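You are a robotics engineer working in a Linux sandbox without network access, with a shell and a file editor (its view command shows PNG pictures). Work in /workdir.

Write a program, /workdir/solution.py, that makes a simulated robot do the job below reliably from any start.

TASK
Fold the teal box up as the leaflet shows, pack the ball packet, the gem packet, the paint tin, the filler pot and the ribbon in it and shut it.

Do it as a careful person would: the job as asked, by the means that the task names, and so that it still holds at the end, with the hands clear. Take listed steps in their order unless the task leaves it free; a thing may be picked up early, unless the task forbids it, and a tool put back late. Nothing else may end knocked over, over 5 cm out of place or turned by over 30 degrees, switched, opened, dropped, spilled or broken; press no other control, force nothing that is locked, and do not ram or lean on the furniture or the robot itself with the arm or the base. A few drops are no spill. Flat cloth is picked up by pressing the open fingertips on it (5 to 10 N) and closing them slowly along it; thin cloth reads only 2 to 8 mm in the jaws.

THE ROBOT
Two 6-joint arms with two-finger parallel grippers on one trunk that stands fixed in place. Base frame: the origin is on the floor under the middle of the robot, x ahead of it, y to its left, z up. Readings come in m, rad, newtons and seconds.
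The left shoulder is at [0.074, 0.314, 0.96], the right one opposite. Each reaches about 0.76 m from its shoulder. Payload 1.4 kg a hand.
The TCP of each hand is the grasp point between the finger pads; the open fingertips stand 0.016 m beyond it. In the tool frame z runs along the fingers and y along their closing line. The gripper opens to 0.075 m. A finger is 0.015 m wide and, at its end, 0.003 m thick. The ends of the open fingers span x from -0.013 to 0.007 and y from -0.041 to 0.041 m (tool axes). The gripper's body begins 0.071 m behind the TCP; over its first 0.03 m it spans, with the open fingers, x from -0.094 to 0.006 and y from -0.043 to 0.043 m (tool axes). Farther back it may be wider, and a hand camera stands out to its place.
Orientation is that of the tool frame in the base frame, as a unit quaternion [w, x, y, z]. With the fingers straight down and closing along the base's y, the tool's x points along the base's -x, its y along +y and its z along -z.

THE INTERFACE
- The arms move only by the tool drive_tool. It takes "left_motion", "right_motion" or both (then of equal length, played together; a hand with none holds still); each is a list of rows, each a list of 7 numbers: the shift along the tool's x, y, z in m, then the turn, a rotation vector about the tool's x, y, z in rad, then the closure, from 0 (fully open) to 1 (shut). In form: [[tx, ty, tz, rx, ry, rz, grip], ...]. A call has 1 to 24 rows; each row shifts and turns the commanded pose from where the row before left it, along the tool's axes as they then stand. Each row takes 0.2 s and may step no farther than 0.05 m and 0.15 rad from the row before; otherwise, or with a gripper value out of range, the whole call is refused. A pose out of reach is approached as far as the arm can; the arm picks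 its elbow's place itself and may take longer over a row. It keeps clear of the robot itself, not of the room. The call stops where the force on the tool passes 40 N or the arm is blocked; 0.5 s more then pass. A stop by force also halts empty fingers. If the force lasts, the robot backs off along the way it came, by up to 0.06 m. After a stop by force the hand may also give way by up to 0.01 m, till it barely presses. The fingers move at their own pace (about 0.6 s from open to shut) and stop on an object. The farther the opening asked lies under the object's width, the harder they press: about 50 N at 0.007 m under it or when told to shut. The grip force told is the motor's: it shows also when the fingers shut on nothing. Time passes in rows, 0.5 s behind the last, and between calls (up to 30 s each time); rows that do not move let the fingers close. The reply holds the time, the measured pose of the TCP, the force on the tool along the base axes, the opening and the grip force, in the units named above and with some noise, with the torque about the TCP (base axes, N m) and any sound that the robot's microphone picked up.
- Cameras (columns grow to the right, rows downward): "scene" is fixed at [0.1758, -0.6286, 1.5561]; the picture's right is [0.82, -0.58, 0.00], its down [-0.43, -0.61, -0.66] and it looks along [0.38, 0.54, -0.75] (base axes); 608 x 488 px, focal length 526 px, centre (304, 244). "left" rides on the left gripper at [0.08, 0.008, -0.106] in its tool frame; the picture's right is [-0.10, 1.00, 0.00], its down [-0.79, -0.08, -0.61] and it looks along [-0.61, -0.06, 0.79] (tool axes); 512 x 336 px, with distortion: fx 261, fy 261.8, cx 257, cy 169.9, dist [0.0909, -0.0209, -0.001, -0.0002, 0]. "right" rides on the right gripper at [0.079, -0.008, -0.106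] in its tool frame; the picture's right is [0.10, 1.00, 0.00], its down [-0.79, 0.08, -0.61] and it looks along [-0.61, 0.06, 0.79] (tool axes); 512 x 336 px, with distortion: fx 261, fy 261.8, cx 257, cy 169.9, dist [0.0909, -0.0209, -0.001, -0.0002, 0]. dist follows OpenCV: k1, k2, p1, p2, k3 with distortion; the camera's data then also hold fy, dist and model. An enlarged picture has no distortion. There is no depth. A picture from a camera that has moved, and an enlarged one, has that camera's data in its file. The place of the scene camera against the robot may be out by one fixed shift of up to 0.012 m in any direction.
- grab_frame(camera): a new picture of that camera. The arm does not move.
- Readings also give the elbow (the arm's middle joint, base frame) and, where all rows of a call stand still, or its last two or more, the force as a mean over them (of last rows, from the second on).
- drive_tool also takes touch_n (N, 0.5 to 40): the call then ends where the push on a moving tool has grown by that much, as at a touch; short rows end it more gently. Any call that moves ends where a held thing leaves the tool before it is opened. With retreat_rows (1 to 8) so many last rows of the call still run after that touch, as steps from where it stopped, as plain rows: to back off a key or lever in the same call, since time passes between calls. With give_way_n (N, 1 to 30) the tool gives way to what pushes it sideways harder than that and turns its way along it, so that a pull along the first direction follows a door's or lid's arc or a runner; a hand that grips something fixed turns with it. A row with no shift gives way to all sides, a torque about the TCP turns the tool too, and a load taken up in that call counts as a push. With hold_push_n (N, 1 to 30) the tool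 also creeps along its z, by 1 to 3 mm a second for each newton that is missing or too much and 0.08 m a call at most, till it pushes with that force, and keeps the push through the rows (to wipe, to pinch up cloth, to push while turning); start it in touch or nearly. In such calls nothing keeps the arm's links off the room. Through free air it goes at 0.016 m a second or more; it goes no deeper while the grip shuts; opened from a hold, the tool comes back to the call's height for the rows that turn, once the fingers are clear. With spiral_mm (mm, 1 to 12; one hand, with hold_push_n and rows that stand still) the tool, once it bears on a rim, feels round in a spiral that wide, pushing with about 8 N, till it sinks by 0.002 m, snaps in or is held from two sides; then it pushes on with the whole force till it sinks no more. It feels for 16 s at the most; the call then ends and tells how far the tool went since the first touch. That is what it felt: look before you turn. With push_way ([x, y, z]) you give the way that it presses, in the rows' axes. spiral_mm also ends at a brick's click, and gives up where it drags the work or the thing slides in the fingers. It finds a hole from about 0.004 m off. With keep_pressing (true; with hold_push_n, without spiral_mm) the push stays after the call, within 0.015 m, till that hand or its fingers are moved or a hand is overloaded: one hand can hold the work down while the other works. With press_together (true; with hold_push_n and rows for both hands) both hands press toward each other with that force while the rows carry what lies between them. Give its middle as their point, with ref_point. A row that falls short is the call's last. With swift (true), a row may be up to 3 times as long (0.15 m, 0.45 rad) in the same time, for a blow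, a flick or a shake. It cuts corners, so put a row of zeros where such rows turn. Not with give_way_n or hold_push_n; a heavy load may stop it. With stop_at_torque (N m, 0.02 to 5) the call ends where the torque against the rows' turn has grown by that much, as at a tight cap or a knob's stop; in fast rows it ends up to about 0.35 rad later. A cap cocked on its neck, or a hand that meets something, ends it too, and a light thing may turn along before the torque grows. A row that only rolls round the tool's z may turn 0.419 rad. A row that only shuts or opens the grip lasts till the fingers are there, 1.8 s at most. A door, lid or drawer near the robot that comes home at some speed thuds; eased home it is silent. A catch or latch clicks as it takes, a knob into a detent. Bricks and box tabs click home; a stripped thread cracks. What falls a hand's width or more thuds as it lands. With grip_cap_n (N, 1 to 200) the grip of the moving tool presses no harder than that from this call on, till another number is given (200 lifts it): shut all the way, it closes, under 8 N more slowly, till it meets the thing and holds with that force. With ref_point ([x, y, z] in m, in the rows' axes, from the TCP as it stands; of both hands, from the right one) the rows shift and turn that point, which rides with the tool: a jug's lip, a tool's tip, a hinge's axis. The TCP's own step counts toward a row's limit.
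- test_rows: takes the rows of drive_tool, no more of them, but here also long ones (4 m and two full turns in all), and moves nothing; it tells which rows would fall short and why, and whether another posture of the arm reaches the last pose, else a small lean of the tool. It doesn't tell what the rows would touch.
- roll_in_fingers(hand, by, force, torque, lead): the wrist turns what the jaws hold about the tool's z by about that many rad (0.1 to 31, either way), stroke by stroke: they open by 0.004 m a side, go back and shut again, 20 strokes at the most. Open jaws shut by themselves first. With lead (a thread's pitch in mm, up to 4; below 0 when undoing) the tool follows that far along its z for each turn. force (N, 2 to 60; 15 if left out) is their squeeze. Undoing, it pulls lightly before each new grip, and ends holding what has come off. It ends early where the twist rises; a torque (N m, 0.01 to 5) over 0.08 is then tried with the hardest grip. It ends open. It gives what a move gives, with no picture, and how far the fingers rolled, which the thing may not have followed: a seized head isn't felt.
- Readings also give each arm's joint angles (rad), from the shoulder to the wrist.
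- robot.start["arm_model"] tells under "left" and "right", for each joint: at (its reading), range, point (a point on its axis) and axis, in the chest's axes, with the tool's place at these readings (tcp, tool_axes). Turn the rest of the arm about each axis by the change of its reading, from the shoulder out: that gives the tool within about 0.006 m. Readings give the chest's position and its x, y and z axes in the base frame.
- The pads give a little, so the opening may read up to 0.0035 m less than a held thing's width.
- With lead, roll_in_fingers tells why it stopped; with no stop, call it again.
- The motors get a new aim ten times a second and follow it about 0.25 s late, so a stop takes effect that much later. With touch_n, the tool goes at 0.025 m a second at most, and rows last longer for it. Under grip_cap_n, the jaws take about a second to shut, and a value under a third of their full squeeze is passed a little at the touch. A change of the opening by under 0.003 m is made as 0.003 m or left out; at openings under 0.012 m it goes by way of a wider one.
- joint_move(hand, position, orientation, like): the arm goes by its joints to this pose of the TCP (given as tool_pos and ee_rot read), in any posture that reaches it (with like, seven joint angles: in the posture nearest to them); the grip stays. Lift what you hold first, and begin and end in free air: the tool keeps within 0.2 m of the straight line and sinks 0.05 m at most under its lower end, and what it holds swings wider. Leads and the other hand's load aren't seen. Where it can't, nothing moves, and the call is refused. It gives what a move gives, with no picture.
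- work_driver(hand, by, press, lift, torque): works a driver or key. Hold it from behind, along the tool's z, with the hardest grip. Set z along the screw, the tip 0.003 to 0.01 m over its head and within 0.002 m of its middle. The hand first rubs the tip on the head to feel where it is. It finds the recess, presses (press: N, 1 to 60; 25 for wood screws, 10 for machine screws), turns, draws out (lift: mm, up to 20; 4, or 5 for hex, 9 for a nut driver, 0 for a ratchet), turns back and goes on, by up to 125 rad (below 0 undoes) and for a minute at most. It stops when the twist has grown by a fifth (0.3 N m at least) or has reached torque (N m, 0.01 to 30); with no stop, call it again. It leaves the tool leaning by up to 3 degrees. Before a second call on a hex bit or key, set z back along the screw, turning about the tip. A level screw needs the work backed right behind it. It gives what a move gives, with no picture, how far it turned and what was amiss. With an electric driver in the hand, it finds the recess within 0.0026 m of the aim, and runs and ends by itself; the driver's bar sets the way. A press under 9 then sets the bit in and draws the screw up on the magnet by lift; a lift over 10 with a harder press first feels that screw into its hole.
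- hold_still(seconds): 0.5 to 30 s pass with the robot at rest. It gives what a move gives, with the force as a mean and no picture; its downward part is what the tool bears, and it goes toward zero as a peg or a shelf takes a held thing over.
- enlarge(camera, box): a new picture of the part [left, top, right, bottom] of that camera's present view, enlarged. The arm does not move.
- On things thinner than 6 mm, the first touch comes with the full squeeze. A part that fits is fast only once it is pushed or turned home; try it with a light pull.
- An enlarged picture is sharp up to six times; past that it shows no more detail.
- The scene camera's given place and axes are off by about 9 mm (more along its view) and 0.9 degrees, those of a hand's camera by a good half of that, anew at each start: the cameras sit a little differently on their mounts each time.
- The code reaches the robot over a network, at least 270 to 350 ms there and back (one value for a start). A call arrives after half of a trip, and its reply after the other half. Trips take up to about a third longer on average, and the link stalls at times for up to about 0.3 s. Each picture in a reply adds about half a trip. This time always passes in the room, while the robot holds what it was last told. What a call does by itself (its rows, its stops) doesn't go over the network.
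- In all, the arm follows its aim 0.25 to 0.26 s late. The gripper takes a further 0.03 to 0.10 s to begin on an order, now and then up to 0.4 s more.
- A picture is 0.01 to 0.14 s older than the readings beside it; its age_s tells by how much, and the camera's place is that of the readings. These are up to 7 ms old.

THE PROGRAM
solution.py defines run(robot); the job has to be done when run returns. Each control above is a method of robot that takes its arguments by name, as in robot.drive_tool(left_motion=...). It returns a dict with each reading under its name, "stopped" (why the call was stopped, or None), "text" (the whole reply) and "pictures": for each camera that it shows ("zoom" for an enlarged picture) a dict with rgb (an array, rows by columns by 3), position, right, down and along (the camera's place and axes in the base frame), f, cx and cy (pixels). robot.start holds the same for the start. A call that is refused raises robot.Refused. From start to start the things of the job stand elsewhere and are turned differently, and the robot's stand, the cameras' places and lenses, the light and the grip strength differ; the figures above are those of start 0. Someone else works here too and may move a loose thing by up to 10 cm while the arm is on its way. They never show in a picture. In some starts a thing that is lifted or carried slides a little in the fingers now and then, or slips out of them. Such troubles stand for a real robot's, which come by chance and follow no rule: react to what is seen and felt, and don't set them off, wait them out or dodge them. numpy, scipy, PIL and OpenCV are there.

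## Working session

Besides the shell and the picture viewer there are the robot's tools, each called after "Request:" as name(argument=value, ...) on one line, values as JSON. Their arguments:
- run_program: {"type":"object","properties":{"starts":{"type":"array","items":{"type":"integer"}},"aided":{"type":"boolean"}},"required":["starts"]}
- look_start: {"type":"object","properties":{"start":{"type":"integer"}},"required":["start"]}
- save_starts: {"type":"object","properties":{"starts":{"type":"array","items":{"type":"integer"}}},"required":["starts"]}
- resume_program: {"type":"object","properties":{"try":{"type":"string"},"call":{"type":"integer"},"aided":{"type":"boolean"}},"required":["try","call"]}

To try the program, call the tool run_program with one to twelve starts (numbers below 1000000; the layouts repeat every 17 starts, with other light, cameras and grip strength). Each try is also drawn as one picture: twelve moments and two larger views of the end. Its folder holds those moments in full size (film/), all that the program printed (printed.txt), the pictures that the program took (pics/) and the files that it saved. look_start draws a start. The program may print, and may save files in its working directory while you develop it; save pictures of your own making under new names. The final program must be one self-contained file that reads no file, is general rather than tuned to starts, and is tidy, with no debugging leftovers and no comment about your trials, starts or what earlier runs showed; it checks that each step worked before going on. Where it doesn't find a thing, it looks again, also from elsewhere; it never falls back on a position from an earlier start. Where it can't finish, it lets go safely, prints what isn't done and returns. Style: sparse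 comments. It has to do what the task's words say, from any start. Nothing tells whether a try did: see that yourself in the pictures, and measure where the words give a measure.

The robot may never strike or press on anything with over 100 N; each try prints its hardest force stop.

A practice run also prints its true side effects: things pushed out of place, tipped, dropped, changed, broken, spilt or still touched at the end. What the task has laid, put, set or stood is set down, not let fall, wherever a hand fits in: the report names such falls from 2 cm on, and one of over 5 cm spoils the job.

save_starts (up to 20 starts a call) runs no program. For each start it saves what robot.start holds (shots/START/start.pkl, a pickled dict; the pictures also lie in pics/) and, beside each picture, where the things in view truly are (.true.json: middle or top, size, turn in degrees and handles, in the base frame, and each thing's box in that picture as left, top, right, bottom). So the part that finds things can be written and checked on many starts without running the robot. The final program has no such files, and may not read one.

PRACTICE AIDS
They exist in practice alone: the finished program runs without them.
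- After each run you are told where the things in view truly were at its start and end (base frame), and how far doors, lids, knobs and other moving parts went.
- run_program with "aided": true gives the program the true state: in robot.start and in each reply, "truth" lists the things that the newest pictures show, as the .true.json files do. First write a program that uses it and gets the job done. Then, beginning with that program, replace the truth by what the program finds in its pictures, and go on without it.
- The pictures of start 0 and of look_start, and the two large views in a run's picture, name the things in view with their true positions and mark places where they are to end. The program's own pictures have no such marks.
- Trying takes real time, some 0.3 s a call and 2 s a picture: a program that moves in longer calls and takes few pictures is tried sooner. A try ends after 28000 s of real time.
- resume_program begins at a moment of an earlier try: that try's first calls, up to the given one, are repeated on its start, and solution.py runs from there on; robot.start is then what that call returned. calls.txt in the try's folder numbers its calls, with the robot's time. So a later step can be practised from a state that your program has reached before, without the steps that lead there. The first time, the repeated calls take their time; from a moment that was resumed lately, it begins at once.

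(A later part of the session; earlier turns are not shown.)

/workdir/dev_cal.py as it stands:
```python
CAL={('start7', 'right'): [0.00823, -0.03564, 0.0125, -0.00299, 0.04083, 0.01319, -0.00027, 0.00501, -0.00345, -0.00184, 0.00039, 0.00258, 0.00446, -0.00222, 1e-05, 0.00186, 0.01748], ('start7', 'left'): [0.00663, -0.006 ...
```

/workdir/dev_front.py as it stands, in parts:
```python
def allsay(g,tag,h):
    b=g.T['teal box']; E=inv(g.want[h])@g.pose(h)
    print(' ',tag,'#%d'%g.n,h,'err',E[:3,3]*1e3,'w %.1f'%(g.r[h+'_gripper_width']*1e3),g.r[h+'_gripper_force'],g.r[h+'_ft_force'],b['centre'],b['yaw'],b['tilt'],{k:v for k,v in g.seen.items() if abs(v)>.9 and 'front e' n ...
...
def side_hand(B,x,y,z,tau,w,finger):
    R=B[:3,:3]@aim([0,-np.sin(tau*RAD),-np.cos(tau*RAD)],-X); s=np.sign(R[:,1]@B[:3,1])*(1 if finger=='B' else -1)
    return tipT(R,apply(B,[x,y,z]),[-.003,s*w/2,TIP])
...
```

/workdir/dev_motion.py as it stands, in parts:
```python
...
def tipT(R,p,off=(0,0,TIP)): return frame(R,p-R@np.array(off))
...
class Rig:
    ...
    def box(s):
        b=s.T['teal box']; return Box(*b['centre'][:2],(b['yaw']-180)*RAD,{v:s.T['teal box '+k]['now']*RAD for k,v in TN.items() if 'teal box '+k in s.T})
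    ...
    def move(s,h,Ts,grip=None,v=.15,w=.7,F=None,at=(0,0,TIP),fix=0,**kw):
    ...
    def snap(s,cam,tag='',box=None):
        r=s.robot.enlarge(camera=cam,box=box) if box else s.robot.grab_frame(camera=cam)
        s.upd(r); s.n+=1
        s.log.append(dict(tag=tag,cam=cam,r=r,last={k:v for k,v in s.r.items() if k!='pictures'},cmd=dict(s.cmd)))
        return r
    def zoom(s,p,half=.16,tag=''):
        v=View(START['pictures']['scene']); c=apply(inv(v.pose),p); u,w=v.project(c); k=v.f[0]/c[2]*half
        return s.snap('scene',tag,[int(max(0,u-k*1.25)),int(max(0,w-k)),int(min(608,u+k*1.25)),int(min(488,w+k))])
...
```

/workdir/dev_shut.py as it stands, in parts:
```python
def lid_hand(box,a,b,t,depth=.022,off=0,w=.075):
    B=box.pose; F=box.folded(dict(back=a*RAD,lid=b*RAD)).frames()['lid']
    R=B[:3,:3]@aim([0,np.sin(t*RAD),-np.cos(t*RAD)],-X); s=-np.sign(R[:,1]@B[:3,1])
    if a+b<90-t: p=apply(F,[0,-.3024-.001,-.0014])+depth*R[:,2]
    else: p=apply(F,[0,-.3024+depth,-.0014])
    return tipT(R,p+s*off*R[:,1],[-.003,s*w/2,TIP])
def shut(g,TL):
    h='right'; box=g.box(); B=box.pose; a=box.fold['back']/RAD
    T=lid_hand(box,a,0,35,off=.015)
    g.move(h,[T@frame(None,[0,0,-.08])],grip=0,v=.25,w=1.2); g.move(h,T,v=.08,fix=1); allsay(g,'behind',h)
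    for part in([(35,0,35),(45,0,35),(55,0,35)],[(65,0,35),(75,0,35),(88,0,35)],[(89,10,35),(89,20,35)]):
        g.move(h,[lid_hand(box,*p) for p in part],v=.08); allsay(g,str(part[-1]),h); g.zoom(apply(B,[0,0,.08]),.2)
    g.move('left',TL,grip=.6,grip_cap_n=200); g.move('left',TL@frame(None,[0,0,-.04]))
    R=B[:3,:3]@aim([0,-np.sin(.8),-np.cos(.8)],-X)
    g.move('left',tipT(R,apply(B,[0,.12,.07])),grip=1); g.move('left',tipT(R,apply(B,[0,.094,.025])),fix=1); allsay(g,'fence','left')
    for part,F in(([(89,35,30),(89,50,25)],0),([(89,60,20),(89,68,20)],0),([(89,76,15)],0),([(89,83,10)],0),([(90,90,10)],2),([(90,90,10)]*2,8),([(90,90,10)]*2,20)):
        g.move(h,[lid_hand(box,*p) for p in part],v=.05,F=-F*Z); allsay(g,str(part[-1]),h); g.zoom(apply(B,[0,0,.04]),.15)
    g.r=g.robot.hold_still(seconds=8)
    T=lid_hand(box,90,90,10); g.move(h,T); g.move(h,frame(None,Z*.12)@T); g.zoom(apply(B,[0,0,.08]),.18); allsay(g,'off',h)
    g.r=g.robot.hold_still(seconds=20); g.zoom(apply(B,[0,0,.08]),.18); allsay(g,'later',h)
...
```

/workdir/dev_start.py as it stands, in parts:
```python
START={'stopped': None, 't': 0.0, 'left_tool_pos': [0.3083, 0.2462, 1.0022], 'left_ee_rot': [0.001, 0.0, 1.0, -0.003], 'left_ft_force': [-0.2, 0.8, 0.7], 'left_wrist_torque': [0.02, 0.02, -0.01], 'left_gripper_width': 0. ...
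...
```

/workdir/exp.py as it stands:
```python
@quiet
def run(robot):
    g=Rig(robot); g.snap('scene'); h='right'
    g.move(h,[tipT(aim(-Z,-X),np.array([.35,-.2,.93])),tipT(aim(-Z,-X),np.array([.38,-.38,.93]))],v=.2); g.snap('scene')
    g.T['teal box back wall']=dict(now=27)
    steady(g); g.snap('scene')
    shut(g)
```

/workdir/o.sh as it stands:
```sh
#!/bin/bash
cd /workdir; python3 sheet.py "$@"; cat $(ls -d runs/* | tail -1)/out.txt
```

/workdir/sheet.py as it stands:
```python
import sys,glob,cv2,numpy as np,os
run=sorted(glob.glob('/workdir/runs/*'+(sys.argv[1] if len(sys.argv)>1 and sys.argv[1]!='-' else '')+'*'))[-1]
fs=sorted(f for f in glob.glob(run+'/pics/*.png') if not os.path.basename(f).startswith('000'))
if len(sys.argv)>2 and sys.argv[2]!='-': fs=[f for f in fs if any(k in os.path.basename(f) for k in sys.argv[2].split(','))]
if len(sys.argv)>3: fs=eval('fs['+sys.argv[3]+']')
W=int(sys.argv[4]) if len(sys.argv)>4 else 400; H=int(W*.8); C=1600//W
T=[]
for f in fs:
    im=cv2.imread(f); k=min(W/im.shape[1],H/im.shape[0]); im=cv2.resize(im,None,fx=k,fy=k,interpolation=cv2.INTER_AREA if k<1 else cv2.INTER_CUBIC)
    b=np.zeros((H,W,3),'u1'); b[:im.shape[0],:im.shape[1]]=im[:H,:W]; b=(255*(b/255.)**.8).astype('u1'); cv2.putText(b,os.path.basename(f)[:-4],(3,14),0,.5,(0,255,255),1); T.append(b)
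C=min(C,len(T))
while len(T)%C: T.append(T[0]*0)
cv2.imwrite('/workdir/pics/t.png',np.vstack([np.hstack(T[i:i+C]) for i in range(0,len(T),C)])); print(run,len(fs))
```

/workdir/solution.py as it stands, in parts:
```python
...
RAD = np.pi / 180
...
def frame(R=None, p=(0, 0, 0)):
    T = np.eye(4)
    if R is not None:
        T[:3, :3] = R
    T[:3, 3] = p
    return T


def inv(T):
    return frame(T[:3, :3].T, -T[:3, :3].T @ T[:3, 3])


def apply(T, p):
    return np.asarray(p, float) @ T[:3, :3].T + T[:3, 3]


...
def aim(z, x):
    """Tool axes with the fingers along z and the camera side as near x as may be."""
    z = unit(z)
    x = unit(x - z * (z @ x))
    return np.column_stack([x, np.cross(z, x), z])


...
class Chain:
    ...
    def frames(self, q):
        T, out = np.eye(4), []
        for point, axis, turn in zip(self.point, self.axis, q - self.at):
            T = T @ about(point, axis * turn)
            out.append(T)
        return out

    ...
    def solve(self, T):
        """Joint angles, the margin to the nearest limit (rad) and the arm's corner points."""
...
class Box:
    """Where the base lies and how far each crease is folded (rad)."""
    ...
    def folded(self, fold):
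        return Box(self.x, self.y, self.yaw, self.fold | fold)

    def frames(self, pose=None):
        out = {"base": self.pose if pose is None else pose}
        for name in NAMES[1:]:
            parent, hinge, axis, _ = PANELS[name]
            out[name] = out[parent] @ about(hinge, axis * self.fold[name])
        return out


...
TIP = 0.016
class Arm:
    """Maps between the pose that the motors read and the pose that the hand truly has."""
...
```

```bash
cd /workdir
cat >> dev_shut.py <<'E'
def steady(g,t=60,w=.012,press=10,x=-.045):
    h='left'; B=g.box().pose
    def H(y,z): return side_hand(B,x,y,z,t,w,'B')
    g.move(h,H(.13,.11),grip=1-w/.075,v=.25,w=1.2); g.move(h,H(.10,.051),fix=2)
    g.move(h,H(.087,.051),v=.03,fix=1); allsay(g,'touch',h)
    g.move(h,H(.087,.042),v=.03); g.move(h,H(.087,.044),F=-press*Z); allsay(g,'steady',h); g.zoom(apply(B,[0,.08,.04]),.1)
def tuck_hand(box,b,t,phi,lever=.024,x=.01):
    B=box.pose; F=box.folded(dict(back=89*RAD,lid=b*RAD,flap=phi*RAD)).frames()
    R=B[:3,:3]@aim([0,np.sin(t*RAD),-np.cos(t*RAD)],-X); s=-np.sign(R[:,1]@B[:3,1])
    a=apply(F['flap'],[x,-.3024-lever,-.0014]); n=F['lid'][:3,2]; p=apply(F['lid'],[x,-.25,-.0014]); d=s*R[:,1]
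    w=((p-a)@n)/(d@n)
    return tipT(R,a+d*w,[-.003,s*w/2,TIP]),w
def shut(g):
    h='right'; box=g.box(); B=box.pose; a=box.fold['back']/RAD
    T=lid_hand(box,a,0,35,off=.015)
    g.move(h,[T@frame(None,[0,0,-.06])],grip=0,v=.25,w=1.2); g.move(h,T,v=.08,fix=1); allsay(g,'behind',h)
    for part in([(35,0,35),(45,0,35),(55,0,35),(65,0,35),(75,0,35),(88,0,35),(89,10,35),(89,20,35)],[(89,35,25,.03),(89,45,12,.035),(89,55,0,.04)]):
        g.move(h,[lid_hand(box,*p) for p in part],v=.08); allsay(g,str(part[-1]),h)
    for p in [(62,0,90),(66,-3,100),(71,-6,108),(75,-8,108),(79,-8,104)]:
        T,w=tuck_hand(box,*p); g.move(h,[T]*2,grip=1-w/.075,v=.04); g.zoom(apply(B,[0,0.04,.04]),.12); allsay(g,str(p)+'%.3f'%w,h)
    T=lid_hand(box,89,80,15,.05); g.move(h,T,grip=0,v=.04); allsay(g,'80',h)
    for part,F in(([(89,85,15,.04)],0),([(90,90,15,.03)],2),([(90,90,15,.03)]*2,8),([(90,90,15,.03)]*2,20)):
        g.move(h,[lid_hand(box,*p) for p in part],v=.05,F=-F*Z); g.zoom(apply(B,[0,0.04,.04]),.12); allsay(g,str(part[-1]),h)
    g.r=g.robot.hold_still(seconds=8)
    T=lid_hand(box,90,90,15,.03); g.move(h,T); g.move(h,frame(None,Z*.09)@T); g.zoom(apply(B,[0,0,.08]),.18); allsay(g,'off',h)
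    T=g.want['left']; g.move('left',T); g.move('left',T@frame(None,[0,0,-.05]))
    g.r=g.robot.hold_still(seconds=20); g.zoom(apply(B,[0,0,.08]),.18); allsay(g,'later',h)
E
./b.sh dev_cal.py dev_start.py dev_motion.py dev_front.py dev_lid.py dev_shut.py exp.py
cat > /tmp/chk.py <<'E'
exec(open('/workdir/solution.py').read())
A=Arm(START,'right'); box=Box(.42,-.08,0)
for p in [(62,0,90),(66,-3,100),(71,-6,108),(75,-8,108),(79,-8,104)]:
    T,w=tuck_hand(box,*p); q,m,_=A.chain.solve(T); print(p,w,apply(inv(box.pose)@T,[[0,w/2,TIP],[0,-w/2,TIP]]).ravel()*1e3,round(m,2))
print(apply(inv(box.pose)@lid_hand(box,89,55,0,.04),[[0,.0375,TIP],[0,-.0375,TIP]]).ravel()*1e3)
E
python3 /tmp/chk.py
```

```text
(62, 0, 90) 0.05239169962653385 [  7.   67.7 111.8   7.   15.3 111.8] 0.22
(66, -3, 100) 0.0538445680735624 [  7.   67.6  99.1   7.   13.8 102. ] 0.2
(71, -6, 108) 0.05624909477692619 [ 7.  67.7 84.9  7.  11.8 90.8] 0.15
(75, -8, 108) 0.06062394574715864 [ 7.  69.5 74.   7.   9.5 82.4] 0.12
(79, -8, 104) 0.0731705093189033 [ 7.  72.3 63.   7.  -0.2 73.2] 0.18
[ -3.   86.  126.4  -3.   11.  126.4]
```

Request:
resume_program(try="047_start7", call=734, aided=true)

```text
start 7: the program ran to its end; ended at 1500 s after 45 calls; force stops 0; side effects: kit box flap is still touched; picture: runs/050_start7/film.png
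truly, at the start (base frame, m): teal box middle [0.4, -0.177, 0.741], turned 173.0 degrees; ball packet middle [0.422, 0.274, 0.758], turned 70.0 degrees; teal box inside top [0.4, -0.179, 0.743], turned 173.0 degrees; gem packet middle [0.511, 0.283, 0.757], turned 70.0 degrees; paint tin middle [0.561, 0.179, 0.758], turned 70.0 degrees; filler pot middle [0.589, 0.254, 0.758], turned 70.0 degrees; ribbon middle [0.483, 0.208, 0.757], turned 70.0 degrees; teal box right front ear middle [0.306, -0.053, 0.741], turned to -0.0 degrees (shut 90.0, open 0.0); teal box right side middle [0.292, -0.165, 0.741], turned to -0.0 degrees (shut 90.0, open 0.0); teal box front wall middle [0.413, -0.065, 0.741], turned to -0.0 degrees (shut 90.0, open 0.0); teal box wall top middle [0.417, -0.035, 0.741], turned to -0.0 degrees (shut 90.0, open 0.0); teal box inner wall middle [0.42, -0.006, 0.741], turned to -0.0 degrees (shut 90.0, open 0.0); supplies board middle [0.486, 0.25, 0.758], turned 70.0 degrees; teal box right back ear middle [0.279, -0.276, 0.741], turned to 0.0 degrees (shut 90.0, open 0.0); teal box back wall middle [0.386, -0.29, 0.741], turned to -0.0 degrees (shut 90.0, open 0.0); teal box left front ear middle [0.52, -0.078, 0.741], turned to -0.0 degrees (shut 90.0, open 0.0)
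truly, at the end (base frame, m): teal box middle [0.416, -0.078, 0.742], turned -178.0 degrees; ball packet middle [0.422, 0.274, 0.758], turned 70.0 degrees; gem packet middle [0.511, 0.283, 0.757], turned 70.0 degrees; paint tin middle [0.561, 0.179, 0.758], turned 70.0 degrees; filler pot middle [0.589, 0.254, 0.758], turned 70.0 degrees; ribbon middle [0.483, 0.208, 0.757], turned 70.0 degrees; teal box lid flap middle [0.415, -0.025, 0.866], turned to 93.5 degrees (shut 90.0, open 0.0); teal box wall top middle [0.414, 0.005, 0.794], turned to 91.0 degrees (shut 90.0, open 0.0); teal box front wall middle [0.413, 0.009, 0.768], turned to 89.5 degrees (shut 90.0, open 0.0); teal box inner wall middle [0.414, 0.001, 0.768], turned to 88.2 degrees (shut 90.0, open 0.0); teal box lid middle [0.417, -0.103, 0.84], turned to 62.8 degrees (shut 90.0, open 0.0); teal box right lid wing middle [0.339, -0.091, 0.825], turned to 87.7 degrees (shut 90.0, open 0.0); teal box left lid wing middle [0.493, -0.087, 0.825], turned to 91.3 degrees (shut 90.0, open 0.0); teal box right side middle [0.335, -0.081, 0.768], turned to 89.6 degrees (shut 90.0, open 0.0); teal box left side middle [0.498, -0.076, 0.768], turned to 89.3 degrees (shut 90.0, open 0.0); teal box back wall middle [0.419, -0.168, 0.768], turned to 83.2 degrees (shut 90.0, open 0.0)
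truly, parts that move: teal box right front ear turns from 90 (shut) to 0 (open) degrees: -0 at the start, -0 to 89.6 on the way, 89.6 at the end; teal box right side turns from 90 (shut) to 0 (open) degrees: -0 at the start, -0 to 89.7 on the way, 89.6 at the end; teal box front wall turns from 90 (shut) to 0 (open) degrees: -0 at the start, -0 to 89.9 on the way, 89.5 at the end; teal box wall top turns from 90 (shut) to 0 (open) degrees: -0 at the start, -0 to 91 on the way, 91 at the end; teal box inner wall turns from 90 (shut) to 0 (open) degrees: -0 at the start, -0 to 98.1 on the way, 88.2 at the end; teal box right back ear turns from 90 (shut) to 0 (open) degrees: 0 at the start, 0 to 87.5 on the way, 87.5 at the end; teal box back wall turns from 90 (shut) to 0 (open) degrees: -0 at the start, -0 to 83.2 on the way, 83.2 at the end; teal box left front ear turns from 90 (shut) to 0 (open) degrees: -0 at the start, -0 to 89.9 on the way, 89.9 at the end
```

```bash
cd /workdir; ./o.sh - zoom : 400
```

```text
/workdir/runs/050_start7 12
  touch #9 left err [-1.1 -0.2  0.2] w 12.0 0.1 [3.0, 0.6, -1.6] [0.416, -0.078, 0.742] -179.0 0 {'top': 81.1, 'front': 89.5, 'inner': 98.1, 'flap': 93.1, 'near wing': 85.7}
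  steady #11 left err [-2.9  1.7  0.6] w 12.9 4.3 [-1.1, 1.4, 12.8] [0.416, -0.078, 0.741] -178.0 0 {'top': 81.1, 'front': 89.5, 'inner': 98.1, 'flap': 93.1, 'near wing': 85.6}
  behind #16 right err [1.3 2.  0.2] w 75.0 0.1 [-3.2, 1.3, 0.0] [0.416, -0.078, 0.741] -178.0 0 {'flap': 93.1, 'top': 81.1, 'front': 89.6, 'inner': 98.1, 'near wing': 85.6, 'far wing': 91.6}
  (89, 20, 35) #17 right err [-0.1 -0.4 -0.3] w 75.0 0.1 [2.5, -0.7, 1.4] [0.416, -0.078, 0.742] -178.0 0 {'flap': 93.1, 'top': 81.1, 'front': 89.6, 'inner': 98.1, 'lid': 16.3, 'far wing': 91.6}
  (89, 55, 0, 0.04) #18 right err [-1.1  0.5 -8.1] w 75.0 0.1 [-6.9, -5.9, -2.1] [0.416, -0.078, 0.741] -178.0 0 {'flap': 93.1, 'top': 81.1, 'front': 89.6, 'inner': 98.1, 'lid': 49.4, 'near wing': 87.3, 'far wing': 91.6}
  (62, 0, 90)0.052 #20 right err [ 1.3  3.2 -8.7] w 52.1 0.0 [-7.1, -3.8, 0.2] [0.416, -0.078, 0.741] -178.0 0 {'flap': 93.1, 'top': 81.1, 'front': 89.6, 'inner': 98.0, 'lid': 57.0, 'far wing': 91.6, 'near wing': 87.7}
  (66, -3, 100)0.054 #22 right err [ 0.2  2.9 -7.7] w 54.9 0.0 [-2.0, -2.0, 0.1] [0.416, -0.078, 0.741] -178.0 0 {'flap': 93.7, 'top': 81.1, 'front': 89.6, 'inner': 98.0, 'lid': 60.7, 'far wing': 91.6, 'near wing': 87.8}
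  (71, -6, 108)0.056 #24 right err [-0.2  5.4 -9.7] w 54.9 0.4 [-3.2, -0.8, 0.6] [0.416, -0.078, 0.741] -178.0 0 {'flap': 95.0, 'top': 81.1, 'front': 89.6, 'inner': 98.0, 'lid': 66.2, 'far wing': 91.6, 'near wing': 87.8}
  (75, -8, 108)0.061 #26 right err [-0.4  4.9 -9.6] w 61.0 0.1 [-1.5, -1.3, 1.0] [0.416, -0.078, 0.741] -178.0 0 {'flap': 94.3, 'top': 81.1, 'front': 89.6, 'inner': 98.0, 'lid': 70.2, 'far wing': 91.6, 'near wing': 87.8}
  (79, -8, 104)0.073 #28 right err [-0.6  6.1 -9.4] w 73.1 0.1 [3.2, 3.2, 2.5] [0.416, -0.078, 0.741] -178.0 0 {'flap': 93.3, 'top': 81.1, 'front': 89.9, 'inner': 98.0, 'lid': 73.7, 'far wing': 91.6, 'near wing': 87.9}
  80 #29 right err [-5.5 -5.9 -7. ] w 73.1 0.9 [3.7, 0.0, 3.7] [0.416, -0.078, 0.741] -178.0 0 {'flap': 94.0, 'top': 81.1, 'front': 89.8, 'inner': 98.0, 'lid': 73.1, 'far wing': 91.6, 'near wing': 87.9}
  (89, 85, 15, 0.04) #31 right err [ -5.2 -13.  -17. ] w 73.4 1.4 [-4.6, -8.7, 3.7] [0.416, -0.078, 0.742] -178.0 0 {'flap': 94.0, 'top': 81.1, 'front': 89.8, 'inner': 98.0, 'lid': 73.0, 'far wing': 91.6, 'near wing': 87.9}
  (90, 90, 15, 0.03) #33 right err [ -4.8 -19.7 -30.5] w 73.4 1.9 [-2.8, -8.1, 11.3] [0.416, -0.078, 0.741] -178.0 0 {'flap': 93.7, 'top': 81.3, 'front': 89.6, 'inner': 97.9, 'lid': 73.1, 'far wing': 91.6, 'near wing': 87.9}
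  (90, 90, 15, 0.03) #35 right err [ -5.3 -19.6 -30.4] w 73.1 0.7 [-0.8, -6.5, 19.0] [0.416, -0.078, 0.741] -178.0 0 {'flap': 93.6, 'top': 82.0, 'front': 89.5, 'inner': 97.1, 'lid': 73.1, 'far wing': 91.6, 'near wing': 87.9}
  (90, 90, 15, 0.03) #37 right err [ -3.7 -24.5 -26.3] w 73.1 0.2 [-0.9, -2.0, 30.3] [0.416, -0.078, 0.741] -178.0 0 {'flap': 88.2, 'top': 84.9, 'front': 89.4, 'inner': 94.3, 'lid': 77.9, 'far wing': 91.6, 'near wing': 87.9}
  off #40 right err [-0.5 -1.1  2.9] w 73.1 0.0 [-5.0, -3.3, -0.4] [0.416, -0.078, 0.742] -178.0 0 {'top': 91.0, 'flap': 93.5, 'front': 89.5, 'inner': 88.2, 'near wing': 87.7, 'lid': 63.6, 'far wing': 91.3}
  later #43 right err [-0.5  0.6  1.2] w 73.1 0.2 [1.1, 0.7, 0.0] [0.416, -0.078, 0.742] -178.0 0 {'flap': 93.5, 'top': 91.0, 'front': 89.5, 'inner': 88.2, 'lid': 62.8, 'near wing': 87.7, 'far wing': 91.3}
```

```bash
cd /workdir; python3 - <<'E'
s=open('dev_shut.py').read()
i=s.rindex('def shut(g):')
s=s[s.index('def lid_hand'):s.index('def shut(g,TL)')]+s[s.rindex('def steady'):]
s=s.replace("[(62,0,90),(66,-3,100),(71,-6,108),(75,-8,108),(79,-8,104)]","[(62,0,95),(66,-3,108),(71,-6,114),(75,-8,114),(79,-8,110)]").replace("grip=1-w/.075,v=.04); g.zoom","grip=1-w/.075,v=.04,fix=2); g.zoom")
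s=s.replace("    T=lid_hand(box,89,80,15,.05); g.move(h,T,grip=0,v=.04); allsay(g,'80',h)\n","    if g.seen['lid']<75.5: return\n    T=lid_hand(box,89,80,15,.065); g.move(h,T,grip=0,v=.04); allsay(g,'80',h)\n").replace("15,.04)],0","15,.06)],0").replace("15,.03)","15,.06)")
open('dev_shut.py','w').write(s)
E
./b.sh dev_cal.py dev_start.py dev_motion.py dev_front.py dev_lid.py dev_shut.py exp.py
```

```text
(no output)
```

Request:
resume_program(try="047_start7", call=734, aided=true)

```text
start 7: the program ran to its end; ended at 1509 s after 54 calls; force stops 0; side effects: none; picture: runs/051_start7/film.png
truly, at the start (base frame, m): teal box middle [0.4, -0.177, 0.741], turned 173.0 degrees; ball packet middle [0.422, 0.274, 0.758], turned 70.0 degrees; teal box inside top [0.4, -0.179, 0.743], turned 173.0 degrees; gem packet middle [0.511, 0.283, 0.757], turned 70.0 degrees; paint tin middle [0.561, 0.179, 0.758], turned 70.0 degrees; filler pot middle [0.589, 0.254, 0.758], turned 70.0 degrees; ribbon middle [0.483, 0.208, 0.757], turned 70.0 degrees; teal box right front ear middle [0.306, -0.053, 0.741], turned to -0.0 degrees (shut 90.0, open 0.0); teal box right side middle [0.292, -0.165, 0.741], turned to -0.0 degrees (shut 90.0, open 0.0); teal box front wall middle [0.413, -0.065, 0.741], turned to -0.0 degrees (shut 90.0, open 0.0); teal box wall top middle [0.417, -0.035, 0.741], turned to -0.0 degrees (shut 90.0, open 0.0); teal box inner wall middle [0.42, -0.006, 0.741], turned to -0.0 degrees (shut 90.0, open 0.0); supplies board middle [0.486, 0.25, 0.758], turned 70.0 degrees; teal box right back ear middle [0.279, -0.276, 0.741], turned to 0.0 degrees (shut 90.0, open 0.0); teal box back wall middle [0.386, -0.29, 0.741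], turned to -0.0 degrees (shut 90.0, open 0.0); teal box left front ear middle [0.52, -0.078, 0.741], turned to -0.0 degrees (shut 90.0, open 0.0)
truly, at the end (base frame, m): teal box middle [0.419, -0.079, 0.742], turned -180.0 degrees; ball packet middle [0.422, 0.274, 0.758], turned 70.0 degrees; gem packet middle [0.511, 0.283, 0.757], turned 70.0 degrees; paint tin middle [0.561, 0.179, 0.758], turned 70.0 degrees; filler pot middle [0.589, 0.254, 0.758], turned 70.0 degrees; ribbon middle [0.483, 0.208, 0.757], turned 70.0 degrees; teal box lid flap middle [0.419, -0.028, 0.87], turned to 93.4 degrees (shut 90.0, open 0.0); teal box wall top middle [0.419, 0.004, 0.795], turned to 81.1 degrees (shut 90.0, open 0.0); teal box lid middle [0.419, -0.106, 0.841], turned to 61.7 degrees (shut 90.0, open 0.0); teal box front wall middle [0.419, 0.008, 0.768], turned to 89.5 degrees (shut 90.0, open 0.0); teal box inner wall middle [0.419, 0.001, 0.769], turned to 98.0 degrees (shut 90.0, open 0.0); teal box right lid wing middle [0.341, -0.091, 0.827], turned to 87.7 degrees (shut 90.0, open 0.0); teal box left lid wing middle [0.496, -0.091, 0.827], turned to 89.8 degrees (shut 90.0, open 0.0); teal box right side middle [0.337, -0.079, 0.768], turned to 89.7 degrees (shut 90.0, open 0.0); teal box left side middle [0.501, -0.079, 0.768], turned to 89.7 degrees (shut 90.0, open 0.0); teal box back wall middle [0.419, -0.169, 0.768], turned to 82.9 degrees (shut 90.0, open 0.0)
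truly, parts that move: teal box right front ear turns from 90 (shut) to 0 (open) degrees: -0 at the start, -0 to 89.6 on the way, 89.6 at the end; teal box right side turns from 90 (shut) to 0 (open) degrees: -0 at the start, -0 to 89.7 on the way, 89.7 at the end; teal box front wall turns from 90 (shut) to 0 (open) degrees: -0 at the start, -0 to 89.6 on the way, 89.5 at the end; teal box wall top turns from 90 (shut) to 0 (open) degrees: -0 at the start, -0 to 81.1 on the way, 81.1 at the end; teal box inner wall turns from 90 (shut) to 0 (open) degrees: -0 at the start, -0 to 98.1 on the way, 98 at the end; teal box right back ear turns from 90 (shut) to 0 (open) degrees: 0 at the start, 0 to 87.5 on the way, 87.5 at the end; teal box back wall turns from 90 (shut) to 0 (open) degrees: -0 at the start, -0 to 82.9 on the way, 82.9 at the end; teal box left front ear turns from 90 (shut) to 0 (open) degrees: -0 at the start, -0 to 89.9 on the way, 89.9 at the end
```

```bash
cd /workdir; ./o.sh - zoom : 400 | cut -c1-260
```

```text
/workdir/runs/051_start7 12
  touch #9 left err [-1.8 -0.5 -0.8] w 12.0 0.0 [1.4, 0.5, -0.3] [0.419, -0.078, 0.741] -180.0 0 {'top': 81.1, 'front': 89.5, 'inner': 98.1, 'flap': 93.1, 'near wing': 85.7}
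  steady #11 left err [-1.4  1.   1.1] w 12.9 4.1 [0.6, 0.2, 10.0] [0.419, -0.079, 0.741] -180.0 0 {'top': 81.1, 'front': 89.5, 'inner': 98.1, 'flap': 93.1, 'near wing': 85.7}
  behind #16 right err [0.8 2.1 0.7] w 75.0 0.1 [-1.2, -0.8, 0.7] [0.419, -0.079, 0.741] -180.0 0 {'flap': 93.1, 'top': 81.1, 'front': 89.6, 'inner': 98.1, 'near wing': 85.7, 'far wing': 91.6}
  (89, 20, 35) #17 right err [ 1.1 -1.   0.6] w 75.0 0.1 [-1.3, -1.0, -0.3] [0.419, -0.079, 0.742] -180.0 0 {'flap': 93.1, 'top': 81.1, 'front': 89.6, 'inner': 98.1, 'lid': 16.3, 'near wing': 85.7}
  (89, 55, 0, 0.04) #18 right err [-0.8  0.6 -5.2] w 75.0 0.0 [3.2, 1.4, 0.7] [0.419, -0.079, 0.742] -180.0 0 {'flap': 93.1, 'top': 81.1, 'front': 89.6, 'inner': 98.1, 'lid': 50.5, 'near wing': 87.6}
  (62, 0, 95)0.052 #22 right err [-0.6  1.9  0.7] w 52.1 0.5 [6.0, 5.2, 0.6] [0.419, -0.079, 0.741] -180.0 0 {'flap': 95.0, 'top': 81.1, 'front': 89.6, 'inner': 98.0, 'lid': 61.1, 'far wing': 91.6, 'near wing': 87.8}
  (66, -3, 108)0.053 #26 right err [-0.7  0.7  0.7] w 52.1 0.6 [-4.0, -0.9, -0.6] [0.419, -0.079, 0.741] -180.0 0 {'flap': 99.5, 'top': 81.1, 'front': 89.6, 'inner': 98.0, 'lid': 70.6, 'far wing': 91.6, 'near wing': 87.8}
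  (71, -6, 114)0.055 #30 right err [-0.9  1.2  2.2] w 55.2 0.2 [8.0, 6.3, 2.0] [0.419, -0.079, 0.741] -180.0 0 {'flap': 104.4, 'top': 81.1, 'front': 89.6, 'inner': 98.0, 'lid': 75.8, 'far wing': 91.0, 'near wing': 87.9}
  (75, -8, 114)0.059 #33 right err [-0.3 -0.1 -0.5] w 59.1 0.0 [-5.4, -3.7, 1.4] [0.419, -0.079, 0.741] -180.0 0 {'flap': 106.5, 'top': 81.1, 'lid': 77.6, 'front': 89.6, 'inner': 98.0, 'far wing': 90.8, 'near wing': 87.9}
  (79, -8, 110)0.071 #37 right err [0.3 2.1 4.4] w 71.1 0.1 [2.2, 2.9, 1.7] [0.419, -0.079, 0.741] -180.0 0 {'flap': 103.0, 'top': 81.1, 'lid': 84.3, 'front': 89.6, 'inner': 98.0, 'far wing': 90.6, 'near wing': 87.9}
  80 #38 right err [ -5.9 -10.4 -14.8] w 75.0 0.8 [3.6, 0.8, 7.3] [0.419, -0.079, 0.741] -180.0 0 {'flap': 102.1, 'lid': 72.2, 'top': 81.1, 'front': 89.6, 'inner': 98.0, 'far wing': 90.6, 'near wing': 87.8}
  (89, 85, 15, 0.06) #40 right err [ -5.7 -13.9 -21.7] w 75.0 0.3 [-1.6, -3.1, 10.8] [0.419, -0.079, 0.741] -180.0 0 {'flap': 102.2, 'lid': 73.1, 'top': 81.1, 'front': 89.6, 'inner': 98.0, 'far wing': 90.6, 'near wing': 87.8}
  (90, 90, 15, 0.06) #42 right err [ -5.9 -12.4 -29.2] w 75.0 0.7 [0.8, 0.3, 15.0] [0.419, -0.079, 0.741] -180.0 0 {'flap': 103.1, 'lid': 74.8, 'top': 81.1, 'front': 89.6, 'inner': 98.0, 'far wing': 90.5, 'near wing': 87.8}
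  (90, 90, 15, 0.06) #44 right err [ -6.8 -12.3 -20.1] w 75.3 1.3 [-1.6, 2.2, 19.6] [0.419, -0.079, 0.741] -180.0 0 {'flap': 114.2, 'lid': 81.6, 'top': 81.1, 'front': 89.5, 'inner': 98.0, 'far wing': 89.8, 'near wing': 87.9}
  (90, 90, 15, 0.06) #46 right err [ -4.6 -16.1   1.4] w 74.5 0.1 [0.4, 1.8, 23.3] [0.419, -0.079, 0.741] -180.0 0 {'lid': 93.7, 'top': 81.1, 'front': 89.5, 'inner': 98.0, 'flap': 102.6, 'far wing': 89.8, 'near wing': 88.1}
  off #49 right err [  0.8 -14.7  12.5] w 75.0 0.2 [-4.4, -1.9, -2.2] [0.419, -0.079, 0.741] -180.0 0 {'flap': 93.4, 'top': 81.1, 'front': 89.6, 'inner': 98.0, 'lid': 62.0, 'near wing': 87.7, 'far wing': 89.8}
  later #52 right err [  0.4 -13.8  11.4] w 75.0 0.1 [0.4, -0.2, -0.1] [0.419, -0.079, 0.742] -180.0 0 {'flap': 93.4, 'top': 81.1, 'lid': 61.7, 'front': 89.5, 'inner': 98.0, 'near wing': 87.7, 'far wing': 89.8}
```

```bash
cd /workdir; ./o.sh - zoom 2:11 533 >/dev/null
```

```text
(no output)
```

View /workdir/pics/t.png

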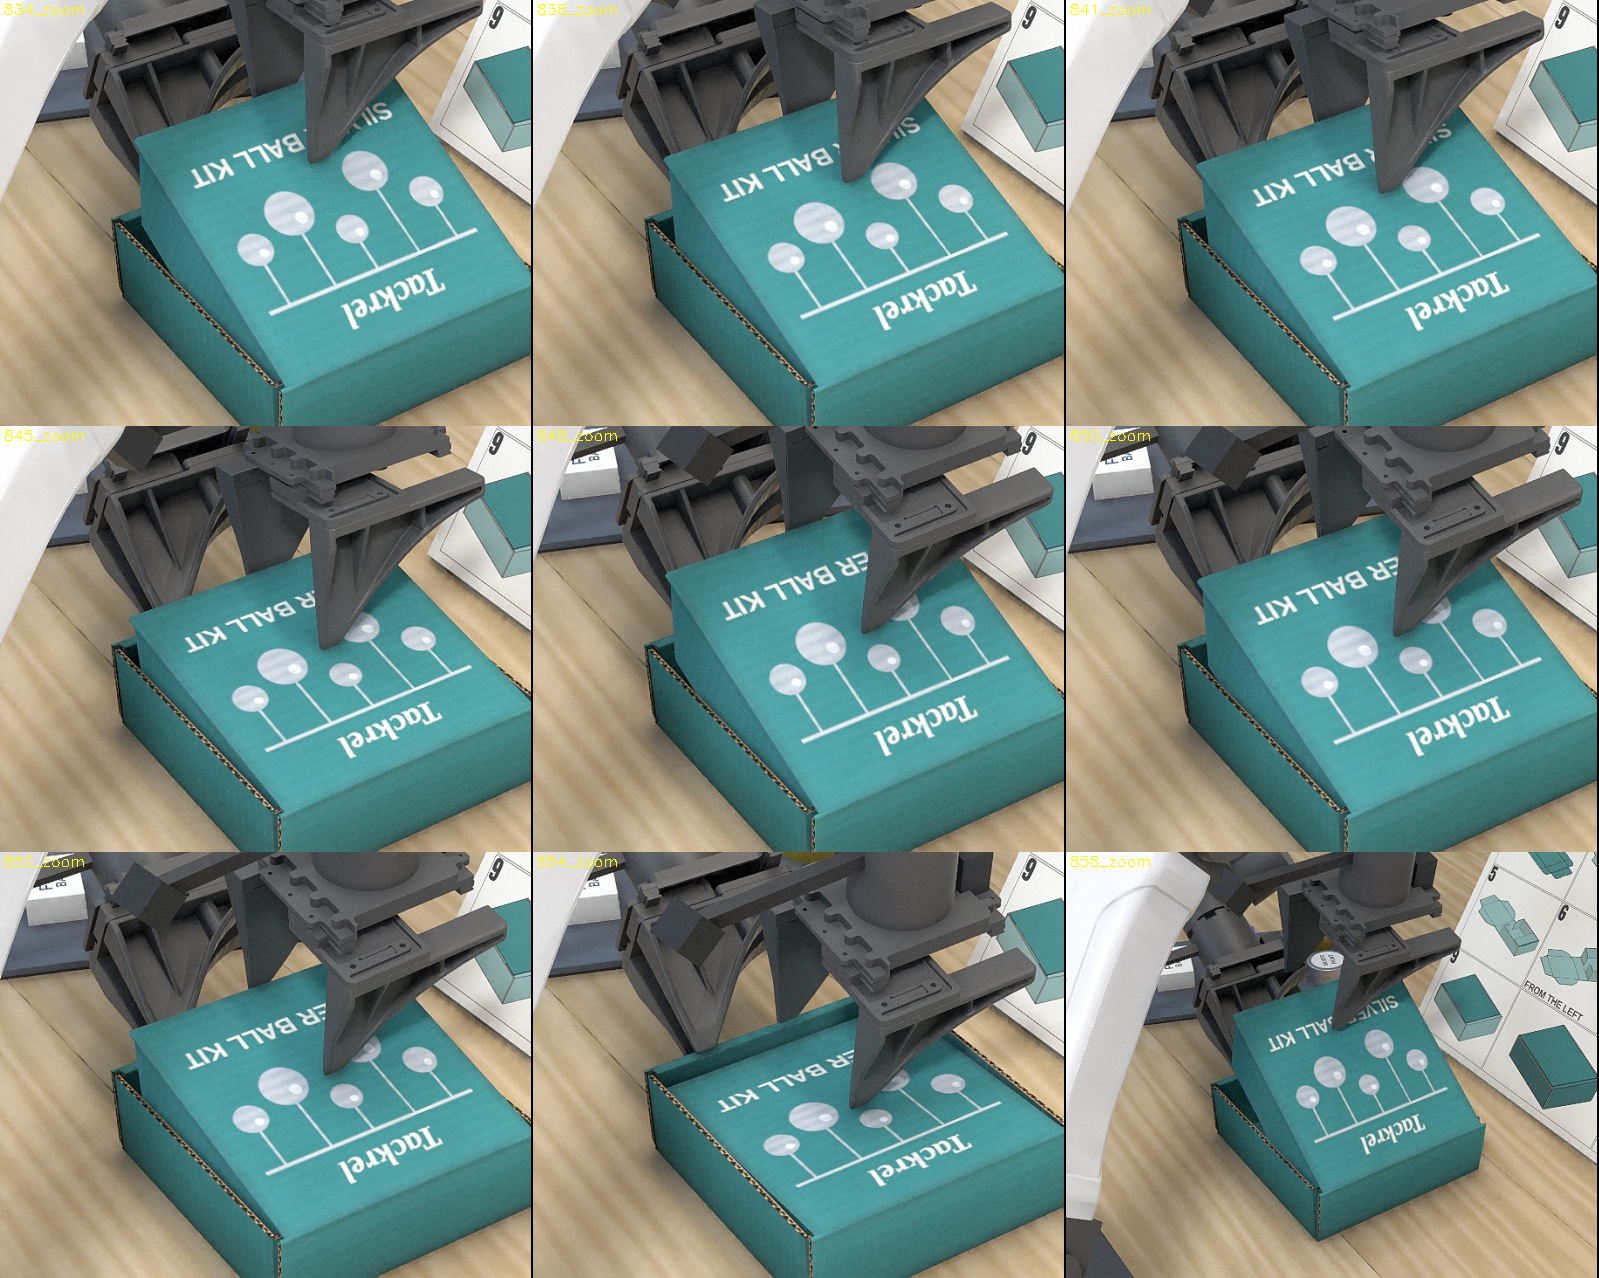

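```bash
cd /workdir; grep -n enlarge runs/051_start7/calls.txt | tail -14 | tr '\n' ';'
cat > exp.py <<'E'
@quiet
def run(robot):
    g=Rig(robot); g.snap('scene'); h='right'
    g.T['teal box back wall']=dict(now=89); box=g.box(); B=box.pose
    for p in [(89,80,0,.076),(89,81,10,.076),(89,83,20,.076),(89,86,20,.076),(89,88,20,.076),(90,90,20,.076),(90,91,20,.076),(90,92,20,.076)]:
        g.move(h,lid_hand(box,*p),grip=0,v=.04,fix=2); g.zoom(apply(B,[0,0.04,.04]),.12); allsay(g,str(p),h)
    g.r=g.robot.hold_still(seconds=25)
    for p in (88,84,80,74):
        g.move(h,lid_hand(box,90,p,20,.076),v=.02,fix=1); g.zoom(apply(B,[0,0.04,.04]),.12); allsay(g,str(p),h)
E
./b.sh dev_cal.py dev_start.py dev_motion.py dev_front.py dev_lid.py dev_shut.py exp.py
```

```text
436:436 862.9 s enlarge;729:729 1407.2 s enlarge;746:746 1431.2 s enlarge;756:756 1448.2 s enlarge;760:760 1452.4 s enlarge;764:764 1456.5 s enlarge;767:767 1459.4 s enlarge;771:771 1463.4 s enlarge;774:774 1466.6 s enlarge;776:776 1468.3 s enlarge;778:778 1470.3 s enlarge;780:780 1472.4 s enlarge;784:784 1484.9 s enlarge;788:788 1509.0 s enlarge;
```

Request:
resume_program(try="051_start7", call=770, aided=true)

```text
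start 7: the program ran to its end; ended at 1530 s after 45 calls; force stops 0; side effects: kit box roll is still touched; kit box lid is still touched; picture: runs/052_start7/film.png
truly, at the start (base frame, m): teal box middle [0.4, -0.177, 0.741], turned 173.0 degrees; ball packet middle [0.422, 0.274, 0.758], turned 70.0 degrees; teal box inside top [0.4, -0.179, 0.743], turned 173.0 degrees; gem packet middle [0.511, 0.283, 0.757], turned 70.0 degrees; paint tin middle [0.561, 0.179, 0.758], turned 70.0 degrees; filler pot middle [0.589, 0.254, 0.758], turned 70.0 degrees; ribbon middle [0.483, 0.208, 0.757], turned 70.0 degrees; teal box right front ear middle [0.306, -0.053, 0.741], turned to -0.0 degrees (shut 90.0, open 0.0); teal box right side middle [0.292, -0.165, 0.741], turned to -0.0 degrees (shut 90.0, open 0.0); teal box front wall middle [0.413, -0.065, 0.741], turned to -0.0 degrees (shut 90.0, open 0.0); teal box wall top middle [0.417, -0.035, 0.741], turned to -0.0 degrees (shut 90.0, open 0.0); teal box inner wall middle [0.42, -0.006, 0.741], turned to -0.0 degrees (shut 90.0, open 0.0); supplies board middle [0.486, 0.25, 0.758], turned 70.0 degrees; teal box right back ear middle [0.279, -0.276, 0.741], turned to 0.0 degrees (shut 90.0, open 0.0); teal box back wall middle [0.386, -0.29, 0.741], turned to -0.0 degrees (shut 90.0, open 0.0); teal box left front ear middle [0.52, -0.078, 0.741], turned to -0.0 degrees (shut 90.0, open 0.0)
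truly, at the end (base frame, m): teal box middle [0.419, -0.08, 0.741], turned -180.0 degrees; ball packet middle [0.422, 0.274, 0.758], turned 70.0 degrees; gem packet middle [0.511, 0.283, 0.757], turned 70.0 degrees; paint tin middle [0.561, 0.179, 0.758], turned 70.0 degrees; filler pot middle [0.589, 0.254, 0.758], turned 70.0 degrees; ribbon middle [0.483, 0.208, 0.757], turned 70.0 degrees; teal box wall top middle [0.419, 0.004, 0.795], turned to 81.1 degrees (shut 90.0, open 0.0); teal box lid middle [0.419, -0.091, 0.816], turned to 78.6 degrees (shut 90.0, open 0.0); teal box lid flap middle [0.419, -0.008, 0.816], turned to 93.2 degrees (shut 90.0, open 0.0); teal box front wall middle [0.419, 0.007, 0.768], turned to 89.5 degrees (shut 90.0, open 0.0); teal box inner wall middle [0.419, 0.0, 0.769], turned to 98.0 degrees (shut 90.0, open 0.0); teal box right lid wing middle [0.341, -0.083, 0.797], turned to 87.9 degrees (shut 90.0, open 0.0); teal box left lid wing middle [0.496, -0.082, 0.797], turned to 90.5 degrees (shut 90.0, open 0.0); teal box right side middle [0.337, -0.08, 0.768], turned to 89.6 degrees (shut 90.0, open 0.0); teal box left side middle [0.501, -0.08, 0.768], turned to 89.6 degrees (shut 90.0, open 0.0); teal box back wall middle [0.419, -0.168, 0.768], turned to 86.3 degrees (shut 90.0, open 0.0)
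truly, parts that move: teal box right front ear turns from 90 (shut) to 0 (open) degrees: -0 at the start, -0 to 89.6 on the way, 89.6 at the end; teal box right side turns from 90 (shut) to 0 (open) degrees: -0 at the start, -0 to 89.7 on the way, 89.6 at the end; teal box front wall turns from 90 (shut) to 0 (open) degrees: -0 at the start, -0 to 89.6 on the way, 89.5 at the end; teal box wall top turns from 90 (shut) to 0 (open) degrees: -0 at the start, -0 to 81.1 on the way, 81.1 at the end; teal box inner wall turns from 90 (shut) to 0 (open) degrees: -0 at the start, -0 to 98.1 on the way, 98 at the end; teal box right back ear turns from 90 (shut) to 0 (open) degrees: 0 at the start, 0 to 87.5 on the way, 87.5 at the end; teal box back wall turns from 90 (shut) to 0 (open) degrees: -0 at the start, -0 to 86.9 on the way, 86.3 at the end; teal box left front ear turns from 90 (shut) to 0 (open) degrees: -0 at the start, -0 to -0 on the way, -0 at the end
```

```bash
cd /workdir; ./o.sh - zoom : 400 | cut -c1-260
```

```text
/workdir/runs/052_start7 12
  (89, 80, 0, 0.076) #5 right err [-5.5 -0.9 -1.5] w 75.0 0.0 [3.9, 3.0, 2.9] [0.419, -0.079, 0.741] -180.0 0 {'flap': 102.3, 'lid': 81.1, 'top': 81.1, 'front': 89.6, 'inner': 98.0, 'far wing': 90.6, 'near wing': 87.9}
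  (89, 81, 10, 0.076) #9 right err [ -4.9  -0.6 -10.9] w 75.0 0.2 [4.3, 2.7, 12.4] [0.419, -0.079, 0.741] -180.0 0 {'flap': 102.6, 'lid': 75.4, 'top': 81.1, 'front': 89.5, 'inner': 98.0, 'far wing': 90.6, 'near wing': 87.8}
  (89, 83, 20, 0.076) #13 right err [ 6.1 -4.8 13.9] w 75.0 0.0 [-0.3, -2.7, 6.0] [0.418, -0.08, 0.741] -180.0 0 {'lid': 92.2, 'top': 81.1, 'front': 89.5, 'inner': 98.0, 'flap': 101.2, 'near wing': 88.1, 'far wing': 90.5}
  (89, 86, 20, 0.076) #17 right err [ 6.2 -3.1 10.2] w 75.0 0.1 [0.3, -1.0, 1.5] [0.418, -0.08, 0.741] -180.0 0 {'lid': 92.2, 'top': 81.1, 'front': 89.5, 'inner': 98.0, 'flap': 101.2, 'near wing': 88.1, 'far wing': 90.5}
  (89, 88, 20, 0.076) #21 right err [-0.1  1.   4.5] w 75.0 0.0 [-0.7, 0.0, -0.9] [0.419, -0.08, 0.741] -180.0 0 {'lid': 90.6, 'top': 81.1, 'front': 89.5, 'inner': 98.0, 'flap': 93.2, 'near wing': 88.0, 'far wing': 90.5}
  (90, 90, 20, 0.076) #25 right err [-1.   1.1 -0. ] w 75.0 0.1 [2.7, 0.0, 0.3] [0.419, -0.08, 0.741] -180.0 0 {'lid': 90.6, 'top': 81.1, 'front': 89.5, 'inner': 98.0, 'flap': 93.2, 'near wing': 88.0, 'far wing': 90.5}
  (90, 91, 20, 0.076) #29 right err [-1.6  0.5 -0.1] w 75.0 0.1 [-3.0, -0.9, 0.5] [0.419, -0.08, 0.741] -180.0 0 {'lid': 91.3, 'top': 81.1, 'front': 89.5, 'inner': 98.0, 'flap': 93.2, 'near wing': 88.0, 'far wing': 90.5}
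  (90, 92, 20, 0.076) #33 right err [-2.   0.4 -0.4] w 75.0 0.0 [6.1, 2.8, 2.2] [0.419, -0.08, 0.741] -180.0 0 {'lid': 92.4, 'top': 81.1, 'front': 89.5, 'inner': 98.0, 'flap': 93.2, 'near wing': 88.1, 'far wing': 90.5}
  88 #36 right err [ 1.2 -1.   1.5] w 75.0 0.1 [1.6, -0.1, -1.3] [0.419, -0.08, 0.741] -180.0 0 {'lid': 91.6, 'top': 81.1, 'front': 89.5, 'inner': 98.0, 'flap': 93.2, 'near wing': 88.0, 'far wing': 90.5}
  84 #39 right err [ 1.3 -1.4 -0.4] w 75.0 0.0 [-1.4, -0.3, 0.5] [0.419, -0.08, 0.741] -180.0 0 {'lid': 87.1, 'top': 81.1, 'flap': 93.2, 'front': 89.5, 'inner': 98.0, 'near wing': 88.0, 'far wing': 90.5}
  80 #42 right err [ 0.9  0.3 -1. ] w 75.0 0.0 [-1.0, -0.1, 0.5] [0.419, -0.08, 0.741] -180.0 0 {'lid': 82.8, 'top': 81.1, 'flap': 93.2, 'front': 89.5, 'inner': 98.0, 'near wing': 87.9, 'far wing': 90.5}
  74 #44 right err [0.6 0.5 0.6] w 75.0 0.1 [2.8, 2.1, -1.6] [0.419, -0.08, 0.741] -180.0 0 {'top': 81.1, 'lid': 78.6, 'flap': 93.2, 'front': 89.5, 'inner': 98.0, 'near wing': 87.9, 'far wing': 90.5}
```

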